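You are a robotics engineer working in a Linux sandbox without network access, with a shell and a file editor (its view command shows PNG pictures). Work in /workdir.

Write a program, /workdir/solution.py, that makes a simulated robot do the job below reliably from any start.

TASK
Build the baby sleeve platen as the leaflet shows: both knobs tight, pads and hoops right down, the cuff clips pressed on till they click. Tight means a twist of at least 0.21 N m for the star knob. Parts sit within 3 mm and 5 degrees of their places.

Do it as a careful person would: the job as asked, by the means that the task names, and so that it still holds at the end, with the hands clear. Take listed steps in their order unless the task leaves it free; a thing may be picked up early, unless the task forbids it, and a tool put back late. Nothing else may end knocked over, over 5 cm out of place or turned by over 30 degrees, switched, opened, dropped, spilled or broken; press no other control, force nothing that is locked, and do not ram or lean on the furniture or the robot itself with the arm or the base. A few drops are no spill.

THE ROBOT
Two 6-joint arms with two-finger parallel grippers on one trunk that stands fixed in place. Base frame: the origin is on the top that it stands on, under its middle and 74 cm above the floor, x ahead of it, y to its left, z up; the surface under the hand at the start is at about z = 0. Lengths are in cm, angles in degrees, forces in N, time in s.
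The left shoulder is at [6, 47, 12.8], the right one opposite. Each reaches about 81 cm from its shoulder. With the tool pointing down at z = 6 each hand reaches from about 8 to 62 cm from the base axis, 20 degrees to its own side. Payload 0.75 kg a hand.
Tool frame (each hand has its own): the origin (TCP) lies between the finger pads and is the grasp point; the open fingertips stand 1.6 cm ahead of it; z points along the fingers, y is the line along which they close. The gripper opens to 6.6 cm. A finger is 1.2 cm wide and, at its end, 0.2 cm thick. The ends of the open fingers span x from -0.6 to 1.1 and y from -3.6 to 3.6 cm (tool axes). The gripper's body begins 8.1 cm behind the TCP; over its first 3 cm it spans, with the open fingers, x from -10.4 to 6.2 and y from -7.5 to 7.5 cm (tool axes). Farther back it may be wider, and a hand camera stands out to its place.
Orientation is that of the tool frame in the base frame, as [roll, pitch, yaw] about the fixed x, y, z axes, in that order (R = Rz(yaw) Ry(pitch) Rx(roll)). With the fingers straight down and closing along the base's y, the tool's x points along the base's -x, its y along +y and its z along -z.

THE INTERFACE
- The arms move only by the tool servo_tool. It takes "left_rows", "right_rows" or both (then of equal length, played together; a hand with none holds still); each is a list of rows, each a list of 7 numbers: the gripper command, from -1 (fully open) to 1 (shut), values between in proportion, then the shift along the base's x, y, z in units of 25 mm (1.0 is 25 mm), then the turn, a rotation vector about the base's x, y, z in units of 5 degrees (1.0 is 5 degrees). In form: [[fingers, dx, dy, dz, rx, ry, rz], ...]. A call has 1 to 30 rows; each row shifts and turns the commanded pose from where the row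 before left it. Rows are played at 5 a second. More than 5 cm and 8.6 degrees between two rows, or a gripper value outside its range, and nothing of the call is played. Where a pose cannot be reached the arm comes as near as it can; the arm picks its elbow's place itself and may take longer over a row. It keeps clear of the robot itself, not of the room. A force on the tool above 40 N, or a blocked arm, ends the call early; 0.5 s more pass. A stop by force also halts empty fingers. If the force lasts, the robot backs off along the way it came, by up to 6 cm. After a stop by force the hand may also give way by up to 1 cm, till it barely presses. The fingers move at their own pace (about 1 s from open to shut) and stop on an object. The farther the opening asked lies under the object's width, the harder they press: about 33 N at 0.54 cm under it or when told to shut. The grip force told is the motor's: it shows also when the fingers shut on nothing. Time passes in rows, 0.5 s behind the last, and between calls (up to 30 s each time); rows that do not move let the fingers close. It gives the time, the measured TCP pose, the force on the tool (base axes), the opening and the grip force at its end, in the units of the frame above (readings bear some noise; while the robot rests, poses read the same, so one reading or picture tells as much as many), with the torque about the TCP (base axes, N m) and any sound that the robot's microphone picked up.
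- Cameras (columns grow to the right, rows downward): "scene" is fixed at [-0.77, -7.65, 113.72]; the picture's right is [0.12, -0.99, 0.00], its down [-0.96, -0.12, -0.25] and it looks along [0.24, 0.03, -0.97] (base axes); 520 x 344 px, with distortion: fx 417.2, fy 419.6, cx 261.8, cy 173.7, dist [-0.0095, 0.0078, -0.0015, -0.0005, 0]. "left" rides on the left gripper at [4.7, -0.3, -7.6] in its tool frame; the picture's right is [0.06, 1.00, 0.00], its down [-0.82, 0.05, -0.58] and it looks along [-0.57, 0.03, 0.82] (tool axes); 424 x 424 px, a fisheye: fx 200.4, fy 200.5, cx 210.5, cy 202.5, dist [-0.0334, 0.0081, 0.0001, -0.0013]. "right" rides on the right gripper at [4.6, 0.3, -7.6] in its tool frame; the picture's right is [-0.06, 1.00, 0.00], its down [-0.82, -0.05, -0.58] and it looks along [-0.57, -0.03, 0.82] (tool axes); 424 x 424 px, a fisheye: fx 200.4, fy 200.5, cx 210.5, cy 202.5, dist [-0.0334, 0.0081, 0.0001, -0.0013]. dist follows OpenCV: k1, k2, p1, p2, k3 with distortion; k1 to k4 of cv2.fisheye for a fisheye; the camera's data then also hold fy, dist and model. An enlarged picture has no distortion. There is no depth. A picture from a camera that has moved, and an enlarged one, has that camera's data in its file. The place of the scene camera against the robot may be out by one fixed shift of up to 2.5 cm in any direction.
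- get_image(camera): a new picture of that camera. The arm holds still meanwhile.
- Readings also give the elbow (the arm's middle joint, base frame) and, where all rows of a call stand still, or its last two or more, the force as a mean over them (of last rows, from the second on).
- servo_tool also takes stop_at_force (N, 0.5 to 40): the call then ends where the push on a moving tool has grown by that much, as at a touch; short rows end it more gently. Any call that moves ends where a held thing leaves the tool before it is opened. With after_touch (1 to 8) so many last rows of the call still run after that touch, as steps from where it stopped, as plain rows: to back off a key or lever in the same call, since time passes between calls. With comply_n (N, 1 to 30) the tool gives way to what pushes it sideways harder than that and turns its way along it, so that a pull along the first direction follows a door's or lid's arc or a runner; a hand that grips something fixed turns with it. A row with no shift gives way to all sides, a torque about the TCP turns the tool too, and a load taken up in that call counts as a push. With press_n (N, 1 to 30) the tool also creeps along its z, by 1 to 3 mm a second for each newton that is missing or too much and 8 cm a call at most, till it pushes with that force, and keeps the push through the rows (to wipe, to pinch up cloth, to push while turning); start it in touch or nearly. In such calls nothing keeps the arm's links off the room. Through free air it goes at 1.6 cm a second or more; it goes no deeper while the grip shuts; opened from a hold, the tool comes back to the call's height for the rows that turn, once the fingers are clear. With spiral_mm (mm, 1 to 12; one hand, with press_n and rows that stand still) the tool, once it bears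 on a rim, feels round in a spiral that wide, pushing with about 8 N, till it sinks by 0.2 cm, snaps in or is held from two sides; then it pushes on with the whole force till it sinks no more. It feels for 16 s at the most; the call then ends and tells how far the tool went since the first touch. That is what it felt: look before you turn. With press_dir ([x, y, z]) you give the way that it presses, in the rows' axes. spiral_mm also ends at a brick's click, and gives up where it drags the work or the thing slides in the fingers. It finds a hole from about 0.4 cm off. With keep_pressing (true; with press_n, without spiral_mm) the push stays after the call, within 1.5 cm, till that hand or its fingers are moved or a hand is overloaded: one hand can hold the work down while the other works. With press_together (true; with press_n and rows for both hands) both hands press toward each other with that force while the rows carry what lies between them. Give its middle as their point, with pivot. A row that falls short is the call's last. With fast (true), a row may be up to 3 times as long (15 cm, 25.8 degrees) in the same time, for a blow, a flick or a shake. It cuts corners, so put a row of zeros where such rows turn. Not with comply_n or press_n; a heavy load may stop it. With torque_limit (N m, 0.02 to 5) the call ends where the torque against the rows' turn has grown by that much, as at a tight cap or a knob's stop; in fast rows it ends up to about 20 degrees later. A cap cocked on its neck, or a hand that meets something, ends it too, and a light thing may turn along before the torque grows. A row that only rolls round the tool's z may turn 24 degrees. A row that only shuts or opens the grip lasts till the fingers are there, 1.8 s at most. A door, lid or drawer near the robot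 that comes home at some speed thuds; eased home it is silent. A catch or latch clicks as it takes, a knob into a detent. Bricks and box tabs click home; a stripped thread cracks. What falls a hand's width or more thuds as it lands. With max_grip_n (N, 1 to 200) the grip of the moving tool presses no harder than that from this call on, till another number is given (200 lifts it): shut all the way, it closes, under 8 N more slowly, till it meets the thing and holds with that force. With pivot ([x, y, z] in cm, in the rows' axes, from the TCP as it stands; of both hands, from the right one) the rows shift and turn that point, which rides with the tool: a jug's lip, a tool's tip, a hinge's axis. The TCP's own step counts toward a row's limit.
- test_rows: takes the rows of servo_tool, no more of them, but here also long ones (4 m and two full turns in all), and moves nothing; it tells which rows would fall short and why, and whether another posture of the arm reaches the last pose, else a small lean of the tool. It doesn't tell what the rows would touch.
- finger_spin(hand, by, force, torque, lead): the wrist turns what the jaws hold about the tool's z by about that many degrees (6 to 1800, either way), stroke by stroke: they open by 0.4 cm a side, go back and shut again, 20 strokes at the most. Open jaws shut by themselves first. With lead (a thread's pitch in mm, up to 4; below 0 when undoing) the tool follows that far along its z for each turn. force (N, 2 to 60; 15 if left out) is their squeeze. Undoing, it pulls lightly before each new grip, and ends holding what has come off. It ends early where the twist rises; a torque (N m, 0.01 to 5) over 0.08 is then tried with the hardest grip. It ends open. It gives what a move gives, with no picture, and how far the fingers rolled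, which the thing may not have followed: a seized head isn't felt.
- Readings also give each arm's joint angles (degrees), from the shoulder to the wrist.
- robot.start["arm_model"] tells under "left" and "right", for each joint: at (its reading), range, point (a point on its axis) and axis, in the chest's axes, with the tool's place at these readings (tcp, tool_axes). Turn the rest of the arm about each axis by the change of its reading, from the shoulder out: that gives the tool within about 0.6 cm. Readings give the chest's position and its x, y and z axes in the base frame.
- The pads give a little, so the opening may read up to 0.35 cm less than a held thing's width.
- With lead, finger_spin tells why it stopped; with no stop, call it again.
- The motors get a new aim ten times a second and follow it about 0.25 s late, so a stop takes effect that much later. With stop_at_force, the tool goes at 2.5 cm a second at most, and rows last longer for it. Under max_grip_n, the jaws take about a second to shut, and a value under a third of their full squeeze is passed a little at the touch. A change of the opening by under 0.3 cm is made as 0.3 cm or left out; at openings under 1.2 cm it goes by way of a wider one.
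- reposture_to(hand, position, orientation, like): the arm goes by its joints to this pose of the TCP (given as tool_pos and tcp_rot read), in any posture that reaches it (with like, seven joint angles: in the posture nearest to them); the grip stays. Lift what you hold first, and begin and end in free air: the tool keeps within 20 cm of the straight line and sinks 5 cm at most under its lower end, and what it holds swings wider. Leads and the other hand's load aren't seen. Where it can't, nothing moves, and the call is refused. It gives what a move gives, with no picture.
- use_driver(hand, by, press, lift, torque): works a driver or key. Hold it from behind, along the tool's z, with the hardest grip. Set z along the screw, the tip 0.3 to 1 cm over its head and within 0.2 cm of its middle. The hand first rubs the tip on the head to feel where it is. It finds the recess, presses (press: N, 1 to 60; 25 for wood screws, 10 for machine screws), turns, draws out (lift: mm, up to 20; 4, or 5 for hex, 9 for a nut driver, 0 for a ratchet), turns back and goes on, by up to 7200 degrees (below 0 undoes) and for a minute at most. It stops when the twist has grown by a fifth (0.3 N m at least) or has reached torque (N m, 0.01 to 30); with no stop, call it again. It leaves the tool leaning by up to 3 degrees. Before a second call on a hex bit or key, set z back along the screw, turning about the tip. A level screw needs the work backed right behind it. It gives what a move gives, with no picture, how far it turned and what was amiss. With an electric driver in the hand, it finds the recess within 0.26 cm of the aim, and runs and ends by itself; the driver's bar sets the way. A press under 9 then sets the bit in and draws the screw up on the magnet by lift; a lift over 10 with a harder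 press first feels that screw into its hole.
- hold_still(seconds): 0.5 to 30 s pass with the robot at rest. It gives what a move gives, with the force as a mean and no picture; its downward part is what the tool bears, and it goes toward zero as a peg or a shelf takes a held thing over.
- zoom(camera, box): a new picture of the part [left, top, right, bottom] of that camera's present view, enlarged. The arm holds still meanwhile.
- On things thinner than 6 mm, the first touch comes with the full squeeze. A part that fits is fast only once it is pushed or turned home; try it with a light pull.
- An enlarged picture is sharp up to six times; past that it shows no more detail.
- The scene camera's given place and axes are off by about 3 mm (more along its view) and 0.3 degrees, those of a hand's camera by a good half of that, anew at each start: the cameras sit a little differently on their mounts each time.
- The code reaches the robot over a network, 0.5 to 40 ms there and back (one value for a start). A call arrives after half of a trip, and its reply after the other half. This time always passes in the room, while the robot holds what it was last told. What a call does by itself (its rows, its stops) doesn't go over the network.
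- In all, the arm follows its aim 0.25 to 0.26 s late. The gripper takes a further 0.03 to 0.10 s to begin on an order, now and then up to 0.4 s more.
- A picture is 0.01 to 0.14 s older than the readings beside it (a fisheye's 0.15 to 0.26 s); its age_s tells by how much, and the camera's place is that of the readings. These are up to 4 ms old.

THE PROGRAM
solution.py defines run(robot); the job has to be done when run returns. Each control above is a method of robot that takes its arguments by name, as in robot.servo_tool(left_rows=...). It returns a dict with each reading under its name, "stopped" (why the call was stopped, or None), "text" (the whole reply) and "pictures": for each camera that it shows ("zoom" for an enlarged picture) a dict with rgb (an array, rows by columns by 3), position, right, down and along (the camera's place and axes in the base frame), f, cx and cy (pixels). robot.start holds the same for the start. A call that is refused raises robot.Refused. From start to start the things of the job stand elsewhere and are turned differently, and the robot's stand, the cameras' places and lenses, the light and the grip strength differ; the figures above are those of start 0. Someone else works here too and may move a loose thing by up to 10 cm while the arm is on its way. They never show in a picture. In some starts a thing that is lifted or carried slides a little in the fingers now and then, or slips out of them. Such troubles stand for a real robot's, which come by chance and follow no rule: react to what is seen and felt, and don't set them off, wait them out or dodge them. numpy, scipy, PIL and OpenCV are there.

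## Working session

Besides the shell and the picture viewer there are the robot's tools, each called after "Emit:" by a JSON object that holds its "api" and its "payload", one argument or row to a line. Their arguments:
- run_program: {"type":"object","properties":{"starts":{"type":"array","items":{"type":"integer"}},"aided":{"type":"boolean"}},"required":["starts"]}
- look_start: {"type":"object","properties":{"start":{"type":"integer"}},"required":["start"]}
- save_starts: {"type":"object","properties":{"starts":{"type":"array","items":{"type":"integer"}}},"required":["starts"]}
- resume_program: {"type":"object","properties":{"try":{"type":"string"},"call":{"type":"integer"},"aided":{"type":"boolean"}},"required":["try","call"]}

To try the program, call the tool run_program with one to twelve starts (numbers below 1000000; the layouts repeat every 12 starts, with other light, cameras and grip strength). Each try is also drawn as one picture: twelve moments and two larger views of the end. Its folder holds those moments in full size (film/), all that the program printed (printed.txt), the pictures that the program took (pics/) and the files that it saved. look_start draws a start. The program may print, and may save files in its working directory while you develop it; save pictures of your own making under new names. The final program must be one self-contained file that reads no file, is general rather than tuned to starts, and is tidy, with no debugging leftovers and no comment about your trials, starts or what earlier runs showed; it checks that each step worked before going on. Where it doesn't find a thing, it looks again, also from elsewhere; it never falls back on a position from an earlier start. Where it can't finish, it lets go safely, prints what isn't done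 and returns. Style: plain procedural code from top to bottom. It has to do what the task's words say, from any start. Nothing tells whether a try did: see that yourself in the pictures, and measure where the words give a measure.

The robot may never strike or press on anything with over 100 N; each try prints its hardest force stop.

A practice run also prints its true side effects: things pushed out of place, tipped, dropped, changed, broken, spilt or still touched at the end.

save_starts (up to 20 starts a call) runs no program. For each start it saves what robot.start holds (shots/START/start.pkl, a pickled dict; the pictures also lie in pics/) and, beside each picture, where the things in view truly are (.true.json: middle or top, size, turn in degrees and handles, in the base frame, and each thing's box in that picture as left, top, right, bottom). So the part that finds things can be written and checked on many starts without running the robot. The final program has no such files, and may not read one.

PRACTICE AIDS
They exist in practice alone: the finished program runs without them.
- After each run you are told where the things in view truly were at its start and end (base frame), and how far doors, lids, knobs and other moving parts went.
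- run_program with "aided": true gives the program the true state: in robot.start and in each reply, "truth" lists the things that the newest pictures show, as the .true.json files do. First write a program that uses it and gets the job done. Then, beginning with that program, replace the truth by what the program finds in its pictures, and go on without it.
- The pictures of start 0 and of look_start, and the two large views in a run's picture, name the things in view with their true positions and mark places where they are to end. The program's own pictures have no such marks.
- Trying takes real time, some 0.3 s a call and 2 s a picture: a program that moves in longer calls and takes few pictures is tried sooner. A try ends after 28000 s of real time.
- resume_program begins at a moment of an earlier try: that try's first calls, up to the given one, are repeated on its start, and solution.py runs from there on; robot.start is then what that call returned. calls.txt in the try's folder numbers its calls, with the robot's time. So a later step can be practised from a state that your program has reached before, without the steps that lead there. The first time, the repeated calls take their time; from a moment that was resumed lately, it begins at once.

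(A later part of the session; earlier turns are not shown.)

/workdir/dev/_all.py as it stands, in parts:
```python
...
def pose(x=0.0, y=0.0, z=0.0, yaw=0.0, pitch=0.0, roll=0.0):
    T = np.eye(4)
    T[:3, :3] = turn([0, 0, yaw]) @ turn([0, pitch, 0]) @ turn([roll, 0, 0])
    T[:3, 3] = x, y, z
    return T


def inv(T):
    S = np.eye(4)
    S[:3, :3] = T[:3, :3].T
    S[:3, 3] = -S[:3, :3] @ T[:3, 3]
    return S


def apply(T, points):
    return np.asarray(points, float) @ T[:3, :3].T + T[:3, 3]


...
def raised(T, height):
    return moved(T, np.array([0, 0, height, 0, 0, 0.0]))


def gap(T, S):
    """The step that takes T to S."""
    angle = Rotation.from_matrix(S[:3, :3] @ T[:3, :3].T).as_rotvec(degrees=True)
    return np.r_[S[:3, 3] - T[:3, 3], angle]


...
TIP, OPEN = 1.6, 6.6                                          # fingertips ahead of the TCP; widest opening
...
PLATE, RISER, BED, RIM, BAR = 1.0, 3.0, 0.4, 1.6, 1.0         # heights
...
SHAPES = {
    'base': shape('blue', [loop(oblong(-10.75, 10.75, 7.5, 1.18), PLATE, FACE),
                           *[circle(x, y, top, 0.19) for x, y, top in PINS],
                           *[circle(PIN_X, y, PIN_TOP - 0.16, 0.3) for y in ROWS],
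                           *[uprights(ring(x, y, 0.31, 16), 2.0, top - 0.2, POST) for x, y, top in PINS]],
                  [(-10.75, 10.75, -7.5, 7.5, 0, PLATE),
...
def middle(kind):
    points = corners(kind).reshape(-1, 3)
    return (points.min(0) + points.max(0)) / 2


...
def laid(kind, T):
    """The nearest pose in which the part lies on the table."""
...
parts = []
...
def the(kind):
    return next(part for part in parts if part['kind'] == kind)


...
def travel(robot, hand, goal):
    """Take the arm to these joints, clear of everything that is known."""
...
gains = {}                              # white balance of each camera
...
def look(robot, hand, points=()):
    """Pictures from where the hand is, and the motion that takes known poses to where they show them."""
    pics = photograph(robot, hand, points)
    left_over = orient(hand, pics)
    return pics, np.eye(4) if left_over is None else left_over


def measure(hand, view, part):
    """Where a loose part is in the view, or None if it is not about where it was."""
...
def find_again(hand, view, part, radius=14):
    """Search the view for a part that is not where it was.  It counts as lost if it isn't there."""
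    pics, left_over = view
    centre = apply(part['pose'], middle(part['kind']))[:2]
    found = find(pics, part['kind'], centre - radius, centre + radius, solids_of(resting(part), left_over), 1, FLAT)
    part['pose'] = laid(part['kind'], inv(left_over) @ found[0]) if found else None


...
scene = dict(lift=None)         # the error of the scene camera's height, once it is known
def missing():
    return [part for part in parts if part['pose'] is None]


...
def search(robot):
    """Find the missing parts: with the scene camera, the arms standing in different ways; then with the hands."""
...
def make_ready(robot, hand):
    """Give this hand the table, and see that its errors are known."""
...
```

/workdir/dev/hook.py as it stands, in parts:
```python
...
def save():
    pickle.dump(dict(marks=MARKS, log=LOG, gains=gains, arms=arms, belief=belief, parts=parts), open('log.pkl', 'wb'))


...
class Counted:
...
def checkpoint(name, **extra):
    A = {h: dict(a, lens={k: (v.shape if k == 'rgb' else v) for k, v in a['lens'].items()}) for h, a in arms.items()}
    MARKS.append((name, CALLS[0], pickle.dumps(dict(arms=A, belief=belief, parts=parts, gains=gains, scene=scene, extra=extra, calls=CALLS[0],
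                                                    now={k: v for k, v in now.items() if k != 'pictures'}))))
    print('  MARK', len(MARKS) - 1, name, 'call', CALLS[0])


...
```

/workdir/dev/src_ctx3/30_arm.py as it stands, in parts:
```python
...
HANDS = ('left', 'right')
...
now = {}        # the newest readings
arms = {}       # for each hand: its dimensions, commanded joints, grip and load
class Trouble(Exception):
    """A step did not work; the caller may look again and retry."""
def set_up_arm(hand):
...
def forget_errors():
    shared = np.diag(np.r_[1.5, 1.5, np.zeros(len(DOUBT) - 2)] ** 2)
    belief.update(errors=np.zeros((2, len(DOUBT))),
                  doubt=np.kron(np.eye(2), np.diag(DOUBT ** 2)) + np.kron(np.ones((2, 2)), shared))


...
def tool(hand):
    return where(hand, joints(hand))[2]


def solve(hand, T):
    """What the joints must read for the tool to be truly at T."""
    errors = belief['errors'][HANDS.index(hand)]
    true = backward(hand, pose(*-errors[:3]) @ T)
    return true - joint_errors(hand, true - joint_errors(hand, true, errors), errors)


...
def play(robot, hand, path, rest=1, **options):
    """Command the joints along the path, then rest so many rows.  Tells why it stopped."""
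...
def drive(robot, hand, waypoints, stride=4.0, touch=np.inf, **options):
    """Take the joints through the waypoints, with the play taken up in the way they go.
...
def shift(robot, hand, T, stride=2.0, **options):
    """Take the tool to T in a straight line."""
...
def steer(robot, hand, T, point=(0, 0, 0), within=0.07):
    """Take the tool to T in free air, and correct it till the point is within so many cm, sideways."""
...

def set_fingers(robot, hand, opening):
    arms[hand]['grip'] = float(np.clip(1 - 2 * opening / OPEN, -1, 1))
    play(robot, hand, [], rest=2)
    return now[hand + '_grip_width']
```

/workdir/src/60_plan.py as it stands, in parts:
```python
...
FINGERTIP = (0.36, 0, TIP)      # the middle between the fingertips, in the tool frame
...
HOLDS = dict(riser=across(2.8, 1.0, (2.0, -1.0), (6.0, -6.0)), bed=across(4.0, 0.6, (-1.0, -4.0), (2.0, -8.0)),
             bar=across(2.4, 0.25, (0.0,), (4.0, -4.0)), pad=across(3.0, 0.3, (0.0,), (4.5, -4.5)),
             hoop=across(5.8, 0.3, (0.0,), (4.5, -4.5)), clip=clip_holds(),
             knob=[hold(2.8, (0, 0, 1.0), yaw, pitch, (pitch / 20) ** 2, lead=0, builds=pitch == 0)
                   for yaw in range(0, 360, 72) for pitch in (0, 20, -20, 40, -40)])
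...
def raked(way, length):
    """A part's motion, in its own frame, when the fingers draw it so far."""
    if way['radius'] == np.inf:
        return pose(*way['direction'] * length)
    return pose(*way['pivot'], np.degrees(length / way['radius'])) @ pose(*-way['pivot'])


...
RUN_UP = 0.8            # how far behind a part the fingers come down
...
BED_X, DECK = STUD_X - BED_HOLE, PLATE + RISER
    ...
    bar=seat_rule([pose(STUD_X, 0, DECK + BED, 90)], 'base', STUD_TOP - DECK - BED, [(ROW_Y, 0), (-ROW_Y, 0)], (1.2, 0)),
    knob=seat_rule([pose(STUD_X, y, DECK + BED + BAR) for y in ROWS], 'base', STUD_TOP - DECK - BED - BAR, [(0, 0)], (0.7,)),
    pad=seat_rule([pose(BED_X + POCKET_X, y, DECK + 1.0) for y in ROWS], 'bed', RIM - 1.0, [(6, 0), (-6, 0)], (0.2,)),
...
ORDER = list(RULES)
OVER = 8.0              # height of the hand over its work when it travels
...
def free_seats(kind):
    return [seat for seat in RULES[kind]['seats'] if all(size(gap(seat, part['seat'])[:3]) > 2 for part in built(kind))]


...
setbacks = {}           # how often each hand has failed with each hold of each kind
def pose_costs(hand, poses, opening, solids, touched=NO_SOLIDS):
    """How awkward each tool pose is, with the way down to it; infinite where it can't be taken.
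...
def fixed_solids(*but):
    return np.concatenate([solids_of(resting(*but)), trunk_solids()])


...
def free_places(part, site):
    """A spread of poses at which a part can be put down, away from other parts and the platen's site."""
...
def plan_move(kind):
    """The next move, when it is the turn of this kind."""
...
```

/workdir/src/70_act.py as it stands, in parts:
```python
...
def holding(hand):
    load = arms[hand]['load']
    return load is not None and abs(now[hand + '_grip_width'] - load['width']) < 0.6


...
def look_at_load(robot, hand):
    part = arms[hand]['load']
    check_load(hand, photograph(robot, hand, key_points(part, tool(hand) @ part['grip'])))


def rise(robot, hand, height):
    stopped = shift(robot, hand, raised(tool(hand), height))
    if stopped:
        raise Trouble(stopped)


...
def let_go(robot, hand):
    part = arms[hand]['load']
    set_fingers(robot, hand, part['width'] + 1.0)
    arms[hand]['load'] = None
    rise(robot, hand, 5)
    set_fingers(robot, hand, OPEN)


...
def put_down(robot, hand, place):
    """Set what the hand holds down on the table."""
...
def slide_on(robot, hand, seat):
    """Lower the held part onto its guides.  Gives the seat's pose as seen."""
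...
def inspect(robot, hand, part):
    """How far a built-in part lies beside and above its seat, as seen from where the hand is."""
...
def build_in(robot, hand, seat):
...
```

```bash
cd /workdir; cat src/70_act.py src/80_setup.py; cat dev/hook.py dev/e13.py dev/sim.py dev/mark.py
```

```text
# ---------------------------------------------------------------- taking and putting down

def key_points(part, T):
    return apply(T, np.vstack([middle(part['kind']), RULES[part['kind']]['keys']]))


def holding(hand):
    load = arms[hand]['load']
    return load is not None and abs(now[hand + '_grip_width'] - load['width']) < 0.6


def check_load(hand, pics):
    kind = arms[hand]['load']['kind']
    if not holding(hand):
        raise Trouble('the %s slipped out of the fingers' % kind)
    if not measure_load(hand, pics):
        raise Trouble("can't make out the %s in the fingers" % kind)


def look_at_load(robot, hand):
    part = arms[hand]['load']
    check_load(hand, photograph(robot, hand, key_points(part, tool(hand) @ part['grip'])))


def rise(robot, hand, height):
    stopped = shift(robot, hand, raised(tool(hand), height))
    if stopped:
        raise Trouble(stopped)


def pick(robot, hand, part, way):
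    """Take a loose part by this hold, and lift it."""
    kind = part['kind']
    set_fingers(robot, hand, way['gape'])
    travel(robot, hand, solve(hand, raised(part['pose'] @ way['pose'], OVER)))
    top = apply(part['pose'], SHAPES[kind]['hull'])[:, 2].max()
    for height in (top + 1.2 - apply(part['pose'] @ way['pose'], FINGERTIP)[2], 0, None):
        view = look(robot, hand, [apply(part['pose'], middle(kind))])
        seen = measure(hand, view, part)
        if seen is None:
            find_again(hand, view, part)
            raise Trouble('the %s is not where it was' % kind)
        if height is not None:
            steer(robot, hand, raised(seen @ way['pose'], height), FINGERTIP, 0.15 if height else 0.08)
    print('  at grasp', gap(seen @ way['pose'], tool(hand)).round(2))  # dev
    grip = inv(tool(hand)) @ seen
    grip[1, 3] -= apply(grip, middle(kind))[1]
    part.update(grip=grip, gripped=grip, width=way['width'])
    width = set_fingers(robot, hand, 0)
    print('  width', width, now[hand + '_finger_force'])  # dev
    if abs(width - way['width']) > 0.5:
        raise Trouble('the fingers missed the %s' % kind)
    arms[hand]['load'] = part
    rise(robot, hand, OVER)
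    look_at_load(robot, hand)
    print('  grip vs hold', gap(inv(way['pose']), part['grip']).round(2))  # dev


def let_go(robot, hand):
    part = arms[hand]['load']
    set_fingers(robot, hand, part['width'] + 1.0)
    arms[hand]['load'] = None
    rise(robot, hand, 5)
    set_fingers(robot, hand, OPEN)


def lower(robot, hand, goal, limit=7.0):
    """Take the tool down to the goal in short steps, or till it bears on something.  Gives the height left."""
    for _ in range(int(gap(goal, tool(hand))[2] / 0.8) + 4):
        left = gap(goal, tool(hand))[2]
        if left < 0.08:
            break
        stopped = shift(robot, hand, raised(goal, max(left - 0.9, -0.05)), 0.5, touch=3.5, rest=0)
        print('    lower', gap(goal, tool(hand)).round(2), now[hand + '_wrist_force'], stopped)  # dev
        if stopped or push(hand) > limit:
            break
    return gap(goal, tool(hand))[2]


def put_down(robot, hand, place):
    """Set what the hand holds down on the table."""
    part = arms[hand]['load']
    travel(robot, hand, solve(hand, raised(place @ inv(part['grip']), OVER)))
    pics, left_over = look(robot, hand)
    check_load(hand, pics)
    goal = left_over @ place @ inv(part['grip'])
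    steer(robot, hand, raised(goal, 1.0), within=0.3)
    lower(robot, hand, raised(goal, -0.1), 12)
    part['pose'] = laid(part['kind'], place)
    let_go(robot, hand)


# ---------------------------------------------------------------- building in

FINE = (0.3, 0.15, 0.08, 0.05)
NUDGES = ((0, 0), (0, 0), (0.18, 0), (-0.18, 0), (0, 0.18), (0, -0.18))      # where to try when a part won't go on


def move_assembly(T):
    the('base')['pose'] = T
    for part in parts:
        if part['seat'] is not None:
            part['pose'] = T @ part['seat']


def guides(kind, T):
    return apply(raised(T, RULES[kind]['entry']), RULES[kind]['keys'])


def support_shapes(kind, seat):
    """The part that guides a kind to its seat, and its shape as a group in the seat's frame."""
    support = support_of(kind, seat)
    nominal = np.eye(4) if support['seat'] is None else support['seat']
    return support, [(support['kind'], inv(seat) @ nominal)]


def best_view(hand, kind, seat, near):
    """The tool pose beside near from which the camera tells most about the seat's guides."""
    support, ((name, S),) = support_shapes(kind, seat)
    T, solids = the('base')['pose'] @ seat, solids_of(resting(support))
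    poses = np.array([pose(*turn([0, 0, heading(T)]) @ step) @ near for step in lattice((-6, 6, -6, 6, 0, 0), 3)])
    q = solve(hand, poses)
    poses = poses[(leeway(hand, q) > 1) & (clearance(hand, q, obstacles(hand), tool_balls(hand)) > 1.5)]
    costs = []
    for P in poses:
        pic = dict(arms[hand]['lens'])
        stamp(hand, [pic], P)
        blockers = np.concatenate([pic['robot'], solids, load_solids(hand, P), placed(SHAPES[name]['solids'], T @ S, -0.03)])
        _, points, uv, normal = seen_edges(pic, SHAPES[name]['edges'], T @ S, blockers)
        variance = 0
        for guide in guides(kind, T):
            rows = edge_rows(pic, points, uv, normal, guide)[1]
            variance += np.trace(np.linalg.inv(np.linalg.inv(spread(0.3, 0.3, 0.2, 0.5, 0.5, 1.5)) + rows.T @ rows / 3)[:2, :2])
        costs.append(variance / len(RULES[kind]['keys']) + (0.007 * size(gap(near, P)[:3])) ** 2)
    print('  view', len(poses) and (gap(near, poses[np.argmin(costs)])[:2].round(1), np.sqrt(min(costs)).round(2)))  # dev
    return poses[np.argmin(costs)] if costs else near


def fit_seat(hand, pics, kind, seat, expected, doubt, reaches=FINE):
    """The seat's pose as the pictures show it, its covariance, and whether it could be made out."""
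    support, shapes = support_shapes(kind, seat)
    seen_as_known = expected @ inv(the('base')['pose'] @ seat)
    blockers = np.concatenate([solids_of(resting(support), seen_as_known), load_solids(hand, tool(hand))])
    seen, found, share, count = fit_pose(pics, shapes, expected, doubt, blockers, reaches)
    record('support', hand, pics, [(shapes, seen)], blockers)  # dev
    print('  support', gap(expected, seen).round(2), round(share, 2), count, np.sqrt(np.diag(found)).round(2))  # dev
    return (seen, found, True) if share > 0.5 and count > 25 else (expected, doubt, False)


def sight_seat(robot, hand, kind, seat):
    """Look at a seat from where it shows best.  Gives its pose as seen, and the covariance."""
    base, part = the('base'), arms[hand]['load']
    near = raised(base['pose'] @ seat, RULES[kind]['entry'] + 3.5) @ inv(part['grip'])
    travel(robot, hand, solve(hand, best_view(hand, kind, seat, near)))
    pics, left_over = look(robot, hand, [*guides(kind, base['pose'] @ seat), *key_points(part, tool(hand) @ part['grip'])])
    check_load(hand, pics)
    seen, doubt, made_out = fit_seat(hand, pics, kind, seat, left_over @ base['pose'] @ seat,
                                     spread(0.4, 0.4, 0.12, 0.35, 0.35, 2), (0.6, *FINE))
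    if not made_out:
        raise Trouble("can't make out the seat of the %s" % kind)
    if RULES[kind]['on'] == 'base':
        move_assembly(laid('base', inv(left_over) @ seen @ inv(seat)))
    return seen, doubt


def misfit(kind, state):
    """How far a part's keys lie beside their guides at most, and how high the highest is, given its pose on the seat."""
    keys = RULES[kind]['keys']
    off = apply(state, keys) - keys
    print('  state', off.round(2).tolist(), gap(np.eye(4), state)[3:].round(1))  # dev
    return np.linalg.norm(off[:, :2], axis=1).max(), off[:, 2].max()


def slide_on(robot, hand, seat):
    """Lower the held part onto its guides.  Gives the seat's pose as seen."""
    part = arms[hand]['load']
    kind = part['kind']
    rule = RULES[kind]
    for nudge in NUDGES:
        seen, doubt = sight_seat(robot, hand, kind, seat)
        steer(robot, hand, raised(seen, rule['entry'] + 1.3) @ inv(part['grip']), within=0.3)
        pics = photograph(robot, hand, [*guides(kind, seen), *key_points(part, tool(hand) @ part['grip'])])
        check_load(hand, pics)
        seen = fit_seat(hand, pics, kind, seat, seen, 2 * doubt + spread(0.04, 0.04, 0.04, 0.1, 0.1, 0.1))[0]
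        aim = seen @ pose(*nudge)
        steer(robot, hand, raised(aim, rule['entry'] + 0.3) @ inv(part['grip']), apply(part['grip'], rule['keys'].mean(0)), 0.05)
        for height in rule['stages']:
            lower(robot, hand, raised(aim, height) @ inv(part['grip']))
            look_at_load(robot, hand)
            beside, above = misfit(kind, inv(seen) @ tool(hand) @ part['grip'])
            if beside > 0.45 or above > height + rule['slack']:
                break
        else:
            return seen
        rise(robot, hand, rule['entry'] + 2 - min(above, rule['entry']))
    raise Trouble("the %s won't go onto its seat" % kind)


def inspect(robot, hand, part):
    """How far a built-in part lies beside and above its seat, as seen from where the hand is."""
    kind, seat = part['kind'], part['seat']
    pics, left_over = look(robot, hand, key_points(part, part['pose']))
    seen, _, made_out = fit_seat(hand, pics, kind, seat, left_over @ part['pose'], spread(0.3, 0.3, 0.1, 0.3, 0.3, 1.5), (0.6, *FINE))
    blockers = solids_of(resting(part), seen @ inv(part['pose']))
    starts = variants(kind, seen) if kind == 'knob' else [seen]
    T, _, share, count = max((fit_pose(pics, [(kind, pose())], S, spread(0.2, 0.2, 0.3, 2, 2, 10), blockers, FINE) for S in starts),
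                             key=lambda fit: fit[2])
    record('inspect', hand, pics, [([(kind, pose())], T)], blockers)  # dev
    print('  inspect', kind, round(share, 2), count)  # dev
    return misfit(kind, inv(seen) @ T) if made_out and share > 0.5 and count > 25 else (np.inf, np.inf)


def build_in(robot, hand, seat):
    part = arms[hand]['load']
    seen = slide_on(robot, hand, seat)
    if part['kind'] == 'knob':
        screw_down(robot, hand, seen)
    part.update(seat=seat, pose=the('base')['pose'] @ seat)
    let_go(robot, hand)
    inspect(robot, hand, part)


# ---------------------------------------------------------------- the job

KIT = dict(base=1, leaflet=1, bed=2, hoop=2, riser=2, bar=1, pad=2, knob=2, clip=2)


def set_up(robot):
    now.update(robot.start)
    parts[:] = [dict(kind=kind, pose=None, seat=None) for kind, count in KIT.items() for _ in range(count)]
    scene.update(eye=np.array(now['pictures']['scene']['position']), lift=None)
    gains.clear()
    forget_errors()
    for hand in HANDS:
        set_up_arm(hand)


# ---- dev hooks
import pickle, time
np.set_printoptions(suppress=True, precision=2, linewidth=200)
LOG = []
SAVE_PICS = True


def draw_fit(p, fits, blockers=(), sc=1.5, reach=.1):
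    im = cv2.resize(p['rgb'][:, :, ::-1], None, fx=sc, fy=sc, interpolation=cv2.INTER_CUBIC)
    solids = np.concatenate([p['robot'], np.reshape(blockers, (-1, 6, 4))] + [placed(SHAPES[k]['solids'], T @ S, -.03) for shapes, T in fits for k, S in shapes])
    for shapes, T in fits:
        for k, S in shapes:
            i, pt, uv, n = seen_edges(p, SHAPES[k]['edges'], T @ S, solids)
            i, f, n, s, ok = match_edges(p, SHAPES[k]['edges'], SHAPES[k]['colour'], T @ S, solids, reach)
            good = ok & (np.linalg.norm(f - uv, axis=1) < np.hypot(.8, .035 * s))
            for u, g in zip(uv, good):
                cv2.circle(im, (int(((u[0] + .5) * sc - .5) * 16), int(((u[1] + .5) * sc - .5) * 16)), 12, (0, 255, 255) if g else (255, 0, 255), -1, cv2.LINE_AA, 4)
    return im


def record(what, hand, pics, fits, blockers=(), **kw):
    n = len(LOG)
    LOG.append(dict(what=what, hand=hand, fits=fits, blockers=blockers, t=now['t'], truth=now.get('truth'), **kw,
                    pics=[{k: v for k, v in p.items() if k != 'img'} for p in pics] if SAVE_PICS else None))
    print('    [rec %d t=%.0f cpu=%.0f]' % (n, now['t'], time.process_time()))


def save():
    pickle.dump(dict(marks=MARKS, log=LOG, gains=gains, arms=arms, belief=belief, parts=parts), open('log.pkl', 'wb'))


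import copy, base64, zlib
CALLS = [0]
MARKS = []


class Counted:
    def __init__(self, robot):
        self.robot, self.start, self.Refused = robot, robot.start, robot.Refused

    def __getattr__(self, name):
        def call(**kw):
            CALLS[0] += 1
            return getattr(self.robot, name)(**kw)
        return call


def checkpoint(name, **extra):
    A = {h: dict(a, lens={k: (v.shape if k == 'rgb' else v) for k, v in a['lens'].items()}) for h, a in arms.items()}
    MARKS.append((name, CALLS[0], pickle.dumps(dict(arms=A, belief=belief, parts=parts, gains=gains, scene=scene, extra=extra, calls=CALLS[0],
                                                    now={k: v for k, v in now.items() if k != 'pictures'}))))
    print('  MARK', len(MARKS) - 1, name, 'call', CALLS[0])


def restore(robot):
    D = pickle.loads(zlib.decompress(base64.b64decode(STATE)))
    now.update(D['now']); now.update(robot.start)
    for a in D['arms'].values():
        a['lens']['rgb'] = np.zeros(a['lens']['rgb'], np.uint8)
    arms.update(D['arms']); belief.update(D['belief']); parts[:] = D['parts']; gains.update(D['gains']); scene.update(D['scene'])
    CALLS[0] = D['calls']
    return D['extra']


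def show(*hands):
    print('   NOW', [l for l in now['text'].split('\n') if not l.startswith(('left_', 'right_', 'chest', 't:'))], *[(now[h + '_wrist_force'], now[h + '_ft_torque'], now[h + '_grip_width']) for h in hands])

def screw_down(robot, hand, seen):
    checkpoint('screw', hand=hand, seen=seen)
    raise KeyError

def run(robot):
    robot = Counted(robot)
    set_up(robot)
    try:
        for kind in ('riser', 'riser', 'bed', 'bed', 'bar', 'pad', 'hoop', 'knob'):
            for attempt in range(4):
                try:
                    search(robot)
                    checkpoint(kind)
                    part, plan = plan_step(kind)
                    cost, hand, way, target, final = plan
                    print('PLAN', kind, hand, final, gap(np.eye(4), way['pose']).round(1), target[:3, 3])
                    make_ready(robot, hand)
                    pick(robot, hand, part, way)
                    checkpoint(kind + ' held', hand=hand, target=target)
                    if final:
                        build_in(robot, hand, target)
                        break
                    put_down(robot, hand, target)
                except Trouble as trouble:
                    print('TROUBLE', trouble)
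                    if arms[hand]['load']: return
                    rise(robot, hand, 5)
    except KeyError:
        pass
    finally:
        save()
# offline planner test: sim.py [layouts...]
import sys,glob,pickle,json,time,os
src=''.join(open(f).read() for f in sorted(glob.glob('/workdir/src/[0-9]*.py')))
src='\n'.join(l for l in src.split('\n') if not l.endswith('# dev') or (os.environ.get('V') and 'record(' not in l))
exec(compile(src,'/workdir/dev/_all.py','exec'));open('/workdir/dev/_all.py','w').write(src)
np.set_printoptions(suppress=True,precision=1,linewidth=200)
class R: pass
def layout(k):
    T={}
    for f in glob.glob(f'/workdir/shots/{k}/pics/*.true.json'):
        for t in json.load(open(f))['things']: T[(t['name'],tuple(t['centre']))]=t
    out=[]
    for t in T.values():
        kind=t['name'].split()[-1]
        if kind=='shirt': continue
        S=pose(yaw=t['yaw']+(90 if kind=='bar' else 0))@SHAPES[kind]['rests'][int(t['tilt']>45)]
        S[:2,3]+=np.array(t['centre'][:2])-apply(S,middle(kind))[:2]
        if kind=='leaflet': S=pose(*t['centre'][:2],0,t['yaw'])@pose(0,-9.65)
        out.append((kind,S))
    if not any(k=='leaflet' for k,_ in out): out.append(('leaflet',pose(55,0,0,-90)))
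    return out
def simulate(things,seed=None,start=0):
    r=R();r.start=pickle.load(open(f'/workdir/shots/{start}/start.pkl','rb'));set_up(r);setbacks.clear()
    rng=np.random.default_rng(seed)
    if seed is not None:
        belief['errors']=rng.normal(size=(2,13))*DOUBT*np.r_[1,1,1,.7,.7,.7,1,1,1,.5,.5,.5,.5]
    for kind,S in things: next(p for p in parts if p['kind']==kind and p['pose'] is None)['pose']=S
    for p in parts:
        if p['pose'] is None: p['pose']=pose(35,45) # unseen
    log=[];t0=time.process_time()
    for n in range(40):
        kind=next((k for k in ORDER if free_seats(k)),None)
        if kind is None: return True,log,time.process_time()-t0
        plan=plan_move(kind)
        if plan['cost']==np.inf: log.append('STUCK %s %s'%(kind,[p['pose'][:2,3] for p in loose(kind)]));break
        p=plan['part']
        if 'rake' in plan:
            log.append('RAKE %s %s %.1f@%d %s(%.0f)'%(p['kind'],plan['hand'][0],plan['length'],180.1-lean(plan['touch']),gap(p['pose'],plan['target'])[[0,1,5]],plan['cost']));p['pose']=plan['target']
        elif plan['final']:
            p.update(seat=plan['target'],pose=the('base')['pose']@plan['target']);log.append('%s%s%.0f'%(p['kind'],plan['hand'][0].upper(),plan['cost']))
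        else:
            log.append('[%s %s %d,%d (%.0f)]'%(p['kind'],plan['hand'][0],*plan['target'][:2,3],plan['cost']));p['pose']=plan['target']
    return False,log,time.process_time()-t0
if __name__=='__main__':
    for a in sys.argv[1:]:
        k=int(a);ok,log,t=simulate(layout(k%12),None if k<12 else k)
        print(k,'OK' if ok else 'FAIL','%.0fs'%t,' '.join(log),flush=True)
# mark.py RUN N -> dev/state.py
import sys,glob,pickle,base64,zlib
D=pickle.load(open(glob.glob(f'/workdir/runs/{sys.argv[1]}*/log.pkl')[0],'rb'))
if len(sys.argv)<3: print([(k,m[0],m[1]) for k,m in enumerate(D['marks'])])
else:
    m=D['marks'][int(sys.argv[2])];open('/workdir/dev/state.py','w').write('\nSTATE = %r\n'%base64.b64encode(zlib.compress(m[2])).decode());print(m[:2])
```

View /workdir/start0/pics/000_scene.png

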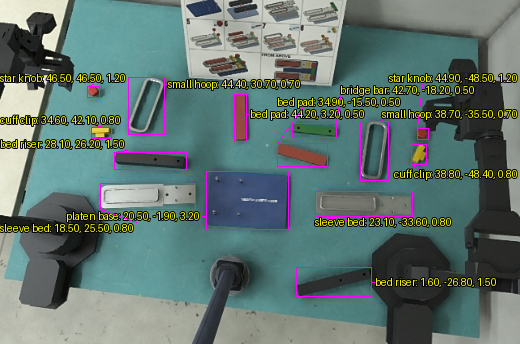

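```bash
cd /workdir; cp -r src dev/src_ctx4; python3 - <<'EOF'
import re
s=open('src/70_act.py').read()
old=s[s.index('def pick(robot'):s.index('def let_go(')]
new='''def close_in(robot, hand, part, S, opening):
    """Bring the fingers down to the pose S on a loose part, looking on the way.  Gives the part's pose as seen."""
    kind = part['kind']
    set_fingers(robot, hand, opening)
    travel(robot, hand, solve(hand, raised(part['pose'] @ S, OVER)))
    top = apply(part['pose'], SHAPES[kind]['hull'])[:, 2].max()
    for height in (top + 1.2 - apply(part['pose'] @ S, FINGERTIP)[2], 0, None):
        view = look(robot, hand, [apply(part['pose'], middle(kind))])
        seen = measure(hand, view, part)
        if seen is None:
            find_again(hand, view, part)
            raise Trouble('the %s is not where it was' % kind)
        if height is not None:
            steer(robot, hand, raised(seen @ S, height), FINGERTIP, 0.15 if height else 0.08)
    print('  closed in', gap(seen @ S, tool(hand)).round(2))  # dev
    return seen


def rake(robot, hand, plan):
    """Draw a part along the table, and see where it has got to."""
    part, way, touch = plan['part'], plan['rake'], plan['touch']
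    behind = pose(*-RUN_UP * way['direction']) @ touch
    seen = close_in(robot, hand, part, behind, OPEN)
    stations = [seen @ raked(way, length) for length in np.linspace(0, plan['length'], int(plan['length']) + 2)]
    part['pose'] = laid(part['kind'], stations[-1])
    stopped = drive(robot, hand, list(solve(hand, np.array(stations) @ touch)), 0.6, touch=-np.inf)
    print('  raked', gap(stations[-1] @ touch, tool(hand)).round(2), now[hand + '_wrist_force'], stopped)  # dev
    shift(robot, hand, stations[-1] @ behind)
    rise(robot, hand, OVER)
    expected, part['pose'] = part['pose'], None
    view = look(robot, hand)
    part['pose'] = expected
    find_again(hand, view, part, 16)
    print('  after rake', part['pose'] is not None and gap(expected, part['pose']).round(2))  # dev
    if stopped:
        raise Trouble(stopped)


def pick(robot, hand, part, way):
    """Take a loose part by this hold, and lift it."""
    kind = part['kind']
    seen = close_in(robot, hand, part, way['pose'], way['gape'])
    grip = inv(tool(hand)) @ seen
    grip[1, 3] -= apply(grip, middle(kind))[1]
    part.update(grip=grip, gripped=grip, width=way['width'])
    width = set_fingers(robot, hand, 0)
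    print('  width', width, now[hand + '_finger_force'])  # dev
    if abs(width - way['width']) > 0.5:
        raise Trouble('the fingers missed the %s' % kind)
    arms[hand]['load'] = part
    rise(robot, hand, OVER)
    look_at_load(robot, hand)
    print('  grip vs hold', gap(inv(way['pose']), part['grip']).round(2))  # dev


'''
s=s.replace(old,new)
old=s[s.index('def build_in('):]
new='''def build_in(robot, hand, seat):
    part = arms[hand]['load']
    seen = slide_on(robot, hand, seat)
    checkpoint(part['kind'] + ' on', hand=hand, seen=seen, seat=seat)  # dev
    fasten(robot, hand, part, seat, seen)
'''
s=s.replace(old,new)
open('src/70_act.py','w').write(s)

s=open('src/30_arm.py').read()
s=s.replace('''def set_fingers(robot''','''def roll(robot, hand, angle, step, **options):
    """Turn the tool about its own axis, so many degrees a row."""
    n = int(abs(angle) / step) + 1
    return play(robot, hand, arms[hand]['aim'] + np.outer(np.arange(1, n + 1) / n, [0, 0, 0, 0, 0, angle]), **options)


def set_fingers(robot''')
open('src/30_arm.py','w').write(s)

s=open('src/60_plan.py').read()
s=s.replace("STUD_TOP - DECK - BED - BAR, [(0, 0)], (0.7,)),","STUD_TOP - DECK - BED - BAR, [(0, 0)], (0.6,), 0.2),")
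open('src/60_plan.py','w').write(s)
EOF
cat > src/80_job.py <<'EOF'


# ---------------------------------------------------------------- the job

KIT = dict(base=1, leaflet=1, bed=2, hoop=2, riser=2, bar=1, pad=2, knob=2, clip=2)
PATIENCE = 30           # so many steps may go wrong before the job is given up


def set_up(robot):
    now.update(robot.start)
    parts[:] = [dict(kind=kind, pose=None, seat=None) for kind, count in KIT.items() for _ in range(count)]
    scene.update(eye=np.array(now['pictures']['scene']['position']), lift=None)
    gains.clear()
    setbacks.clear()
    forget_errors()
    for hand in HANDS:
        set_up_arm(hand)


def carry_out(robot, plan):
    hand, part = plan['hand'], plan['part']
    print('PLAN', part['kind'], hand, plan['hold'], plan.get('final'), plan['target'][:3, 3].round(1), round(plan['cost'], 1))  # dev
    make_ready(robot, hand)
    if plan['hold'] == 'rake':
        rake(robot, hand, plan)
        return
    pick(robot, hand, part, HOLDS[part['kind']][plan['hold']])
    checkpoint(part['kind'] + ' held', hand=hand, target=plan['target'])  # dev
    if plan['final']:
        build_in(robot, hand, plan['target'])
    else:
        put_down(robot, hand, plan['target'])


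def recover(robot):
    """Get the hands empty and clear of the work."""
    for hand in HANDS:
        part = arms[hand]['load']
        if part is not None and not holding(hand):
            part['pose'], arms[hand]['load'], part = None, None, None
        if part is None:
            set_fingers(robot, hand, min(now[hand + '_grip_width'] + 1, OPEN))
        if tool(hand)[2, 3] < 12:
            rise(robot, hand, 6)
        if part is not None:
            places = free_places(part, the('base')['pose'])
            costs = pose_costs(hand, places @ inv(part['grip']), round(part['width'] + 1, 1), fixed_solids(part))
            put_down(robot, hand, places[costs.argmin()])


def next_kind():
    return next((kind for kind in ORDER if free_seats(kind)), None)


def work(robot):
    troubles = 0
    while next_kind() and troubles < PATIENCE:
        plan = None
        try:
            checkpoint(next_kind())  # dev
            recover(robot)
            search(robot)
            if missing():
                raise Trouble("can't find the " + ', '.join(part['kind'] for part in missing()))
            for hand in HANDS:
                if not arms[hand]['calibrated']:
                    make_ready(robot, hand)
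            plan = plan_move(next_kind())
            if plan['cost'] == np.inf:
                raise Trouble("can't get at a %s" % next_kind())
            carry_out(robot, plan)
        except (Trouble, robot.Refused) as trouble:
            print('Trying again:', trouble)
            troubles += 1
            if plan and plan['cost'] < np.inf:
                key = plan['part']['kind'], plan['hand'], plan['hold']
                setbacks[key] = setbacks.get(key, 0) + 1
EOF
rm src/80_setup.py
cat > dev/e14.py <<'EOF'

def fasten(robot, hand, part, seat, seen):
    if part['kind'] == 'knob':
        raise KeyError
    part.update(seat=seat, pose=the('base')['pose'] @ seat)
    let_go(robot, hand)
    inspect(robot, hand, part)

PATIENCE = 4
def run(robot):
    robot = Counted(robot)
    set_up(robot)
    try:
        work(robot)
    except KeyError:
        pass
    finally:
        save()
EOF
./build.sh dev/e14.py
```

```text
1956 solution.py
```

Emit:
{"api": "run_program", "payload": {
  "starts": [0,1]
}}

```text
start 0: the program ran to its end; ended at 519 s after 594 calls; force stops 4, the hardest at 42 N; side effects: bp riser1 is still touched; picture: runs/024_start0/film.png
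truly, at the start (base frame, cm): platen base middle [20.5, -1.9, 3.2], turned 94.0 degrees; bed riser middle [28.1, 26.2, 1.5], turned -87.0 degrees; sleeve bed middle [18.5, 25.5, 0.8], turned -81.0 degrees; bed pad middle [44.2, 3.2, 0.5], turned -171.0 degrees; small hoop middle [44.4, 30.7, 0.7], turned 171.0 degrees; bed riser middle [1.6, -26.8, 1.5], turned -70.0 degrees; sleeve bed middle [23.1, -33.6, 0.8], turned -85.0 degrees; bed pad middle [34.9, -15.5, 0.5], turned -100.0 degrees; small hoop middle [38.7, -35.5, 0.7], turned 175.0 degrees; bridge bar middle [42.7, -18.2, 0.5], turned -180.0 degrees; cuff clip middle [34.6, 42.1, 0.8], turned -172.0 degrees; star knob middle [46.5, 46.5, 1.2], turned -146.0 degrees; cuff clip middle [38.8, -48.4, 0.8], turned -112.0 degrees; star knob middle [44.9, -48.5, 1.2], turned -3.0 degrees; folded teal shirt middle [36.2, 89.7, 6.5], turned -90.0 degrees
truly, at the end (base frame, cm): platen base middle [23.4, -6.2, 3.2], turned 69.0 degrees; bed riser middle [19.2, -4.4, 2.5], turned 69.0 degrees; sleeve bed middle [18.5, 25.5, 0.8], turned -81.0 degrees; bed pad middle [44.2, 3.2, 0.5], turned -171.0 degrees; small hoop middle [44.4, 30.7, 0.7], turned 171.0 degrees; bed riser middle [24.0, -9.2, 11.5], turned -111.0 degrees; sleeve bed middle [24.9, -45.8, 0.8], turned -90.0 degrees; bed pad middle [36.8, -24.8, 0.5], turned -30.0 degrees; small hoop middle [38.7, -35.5, 0.7], turned 175.0 degrees; bridge bar middle [42.7, -18.2, 0.5], turned -180.0 degrees; cuff clip middle [34.6, 42.1, 0.8], turned -172.0 degrees; star knob middle [46.5, 46.5, 1.2], turned -146.0 degrees; cuff clip middle [38.8, -48.4, 0.8], turned -112.0 degrees; star knob middle [44.9, -48.5, 1.2], turned -3.0 degrees; leaflet middle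 [65.3, -0.6, 13.3], turned -87.0 degrees
.08  0.12  0.66 -0.02] 0.89 314 [0.01 0.01 0.01 0.11 0.11 0.07]
    steered [ 0.03  0.03 -0.07] [0.2 0.1 0.2]
  load riser [ 0.11 -0.   -0.03 -0.23 -5.37 -0.02] 0.78 194 SLIPPED
    [rec 149 t=495 cpu=71]
    [rec 150 t=495 cpu=71]
  support [-0.02 -0.    0.01  0.03 -0.02  0.03] 0.7 37 [0.03 0.02 0.04 0.16 0.18 0.13]
    steered [ 0.03  0.   -0.23] [ 0.4  0.1 -0.1]
    lower [ 0.11  0.12  0.75  0.76 -0.39  0.06] [-0.4, -1.5, 3.9] None
    lower [ 0.09  0.1   0.46  0.39 -0.23  0.05] [-1.1, -2.1, 3.2] None
    lower [ 0.09  0.04  0.17  0.39 -0.22  0.07] [0.8, 1.2, 3.9] None
    lower [ 0.04 -0.05 -0.01  0.03 -0.06  0.07] [-1.4, -2.8, 2.0] None
  load riser [ 0.16 -0.   -0.05  0.02 -8.49 -0.02] 0.8 205 SLIPPED
    [rec 151 t=502 cpu=71]
  state [[0.27, 0.01, 5.49], [0.34, -0.01, 4.56]] [-0.  -8.5  0.2]
  view (array([-5.6,  2.1]), np.float64(0.06))
  travel right [ 68.  41.  50.   1. 111.   3.] ways 1 room 1.7 1.2
  orient right [ 0.06 -0.03 -0.05  0.25 -0.41  0.06] 0.85 377 sd [0.01 0.02 0.03 0.16 0.12 0.06]
    [rec 152 t=505 cpu=71]
    surprise 1.7
  load riser [ 0.   -0.    0.01 -0.01 -0.17 -0.02] 0.8 235 
    [rec 153 t=505 cpu=71]
    [rec 154 t=505 cpu=71]
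  support [-0.02 -0.07 -0.11  0.21  0.18 -0.41] 0.87 325 [0.   0.01 0.02 0.12 0.14 0.07]
    steered [-0.06 -0.05 -0.14] [-0.2 -0.1 -0.1]
  load riser [ 0.02 -0.    0.   -0.01 -0.17 -0.03] 0.79 202 
    [rec 155 t=508 cpu=71]
    [rec 156 t=508 cpu=71]
  support [ 0.   -0.01 -0.   -0.04  0.05  0.01] 0.29 16 [0.03 0.03 0.04 0.17 0.21 0.13]
    steered [-0.02 -0.04 -0.16] [-0.   0.4  0. ]
    lower [-0.01 -0.05  0.37  0.22 -0.07  0.03] [0.3, 0.8, 2.9] None
    lower [ 0.04  0.02  0.33  0.36 -0.24  0.07] [-2.2, -2.2, 2.8] None
    lower [ 0.04 -0.01  0.17  0.27 -0.2   0.08] [-1.4, -4.3, 2.7] None
    lower [ 0.03  0.01 -0.16 -0.24  0.13  0.03] [-3.0, -6.0, 2.6] None
  load riser [ 0.19  0.   -0.05  0.09 -9.62  0.04] 0.79 212 SLIPPED
    [rec 157 t=516 cpu=71]
  state [[-0.03, 0.02, 5.41], [0.05, 0.01, 4.41]] [-0.1 -9.2  0.1]
  view (array([-3.9, -1.7]), np.float64(0.09))
  travel right [ 65.  42.  51.  -0. 118.  -0.] ways 1 room 1.3 0.6
  orient right [ 0.17  0.14 -0.01  0.32  0.08 -0.16] 0.83 334 sd [0.02 0.02 0.03 0.2  0.15 0.08]
    [rec 158 t=518 cpu=72]
    surprise 2.4
  load riser [ 0.01  0.    0.   -0.05 -0.7  -0.01] 0.77 224 
    [rec 159 t=518 cpu=72]
    [rec 160 t=518 cpu=72]
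  support [ 0.07  0.09 -0.03  0.06  0.14 -0.19] 0.91 139 [0.01 0.02 0.02 0.2  0.17 0.09]
Trying again: out of reach

start 1: the program ran to its end; ended at 269 s after 304 calls; force stops 0; side effects: none; picture: runs/024_start1/film.png
truly, at the start (base frame, cm): platen base middle [20.4, 7.0, 3.2], turned 40.0 degrees; bed riser middle [30.4, 33.6, 1.5], turned -103.0 degrees; sleeve bed middle [11.1, 29.4, 0.8], turned 175.0 degrees; bed pad middle [39.2, 15.0, 0.5], turned -90.0 degrees; small hoop middle [43.1, 33.4, 0.7], turned -129.0 degrees; bed riser middle [28.2, -17.7, 1.5], turned -66.0 degrees; sleeve bed middle [11.4, -26.4, 0.8], turned 122.0 degrees; bed pad middle [37.0, -3.4, 0.5], turned -91.0 degrees; small hoop middle [41.3, -23.0, 0.7], turned 93.0 degrees; bridge bar middle [45.5, 0.8, 0.5], turned 163.0 degrees; cuff clip middle [21.4, 50.2, 0.8], turned 50.0 degrees; star knob middle [42.4, 47.5, 1.2], turned -125.0 degrees; cuff clip middle [28.1, -34.9, 0.8], turned 79.0 degrees; leaflet middle [63.1, 10.3, 13.3], turned -90.0 degrees
truly, at the end (base frame, cm): platen base middle [20.4, 7.0, 3.2], turned 40.0 degrees; bed riser middle [17.7, 10.5, 2.5], turned 41.0 degrees; sleeve bed middle [20.8, 1.5, 4.8], turned 40.0 degrees; bed pad middle [39.2, 15.0, 0.5], turned -90.0 degrees; small hoop middle [43.1, 33.4, 0.7], turned -129.0 degrees; bed riser middle [23.5, 3.7, 2.5], turned 41.0 degrees; sleeve bed middle [11.4, -26.4, 0.8], turned 122.0 degrees; bed pad middle [37.0, -3.4, 0.5], turned -91.0 degrees; small hoop middle [41.3, -23.0, 0.7], turned 93.0 degrees; bridge bar middle [45.5, 0.8, 0.5], turned 163.0 degrees; cuff clip middle [21.4, 50.2, 0.8], turned 50.0 degrees; star knob middle [42.4,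 47.5, 1.2], turned -125.0 degrees; cuff clip middle [28.1, -34.9, 0.8], turned 79.0 degrees; star knob middle [49.5, -36.8, 1.2], turned -111.0 degrees
[0.02 0.02 0.03 0.09 0.09 0.09]
    [rec 72 t=230 cpu=23]
    surprise 0.7
  load bed [ 0.    0.   -0.   -0.03 -0.   -0.03] 0.92 784 
    [rec 73 t=230 cpu=23]
    [rec 74 t=230 cpu=23]
  support [ 0.01 -0.05  0.15  0.08  0.04 -0.02] 0.8 252 [0.02 0.02 0.02 0.2  0.16 0.11]
    steered [0.06 0.18 0.05] [0.2 0.2 0.1]
  load bed [-0.   -0.    0.01 -0.03 -0.04  0.  ] 0.92 663 
    [rec 75 t=232 cpu=23]
    [rec 76 t=232 cpu=23]
  support [ 0.    0.   -0.01 -0.11 -0.06 -0.02] 0.8 40 [0.04 0.04 0.04 0.21 0.19 0.17]
    steered [0.05 0.02 0.07] [ 0.1 -0.3 -0. ]
    lower [-0.03 -0.    0.39 -0.19 -0.26  0.03] [0.4, -0.6, -2.2] None
    lower [ 0.   -0.09 -0.01 -0.2  -0.24  0.08] [0.9, -0.3, -3.1] None
  load bed [-0.01 -0.    0.01 -0.07 -0.03  0.01] 0.89 653 
    [rec 77 t=239 cpu=23]
  state [[-0.05, -0.07, 1.6], [-0.05, -0.08, 1.59]] [-0.3 -0.1  0.1]
    lower [-0.04 -0.04  0.7  -0.33 -0.16  0.01] [-0.2, -0.6, -0.9] None
    lower [ 0.03  0.   -0.04  0.11  0.13 -0.09] [-0.7, -0.6, -1.8] None
  load bed [-0.01 -0.    0.01 -0.03 -0.1   0.  ] 0.9 663 
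    [rec 78 t=241 cpu=24]
  state [[0.03, -0.03, -0.04], [0.03, -0.02, -0.04]] [ 0.1 -0.  -0.1]
  MARK 10 bed on call 283
  orient left [ 0.07  0.03 -0.02  0.08 -0.03  0.18] 0.79 648 sd [0.01 0.01 0.02 0.08 0.06 0.03]
    [rec 79 t=245 cpu=24]
    surprise 0.5
    [rec 80 t=245 cpu=24]
  support [ 0.11  0.05  0.04 -0.11 -0.09  0.02] 0.78 209 [0.02 0.01 0.03 0.13 0.18 0.11]
    [rec 81 t=245 cpu=24]
  inspect bed 0.94 838
  state [[0.02, 0.08, 0.04], [0.02, 0.07, 0.02]] [ 0.3 -0.2  0.1]
  MARK 11 bed call 290
  plan bed [50.]
PLAN bed right 14 False [ 27. -15.   0.] 19.3
  travel left [  0. -20. 100.   0. 100.   0.] ways 1 room 7.0 2.5
  travel right [ 68. -28. 142.  -2.  65. 125.] ways 1 room 2.6 2.3
Trying again: stopped in row 8 (right hand): the arm was blocked (upper arm on something outside); the commanded pose is now the measured one
  MARK 12 bed call 296
  plan bed [50.]
PLAN bed right 21 False [ 27. -15.   0.] 19.5
  travel right [ 69. -27. 141.  -2.  65. -53.] ways 1 room 3.3 2.5
Trying again: stopped in row 6 (right hand): the arm was blocked (upper arm on something outside); the commanded pose is now the measured one
  MARK 13 bed call 300
  plan bed [50.]
PLAN bed right 8 False [ 27. -15.   0.] 19.5
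  travel right [ 63. -30. 144.  13.  58. -67.] ways 1 room 2.6 2.3
Trying again: stopped in row 6 (right hand): the arm was blocked (upper arm on something outside); the commanded pose is now the measured one
```

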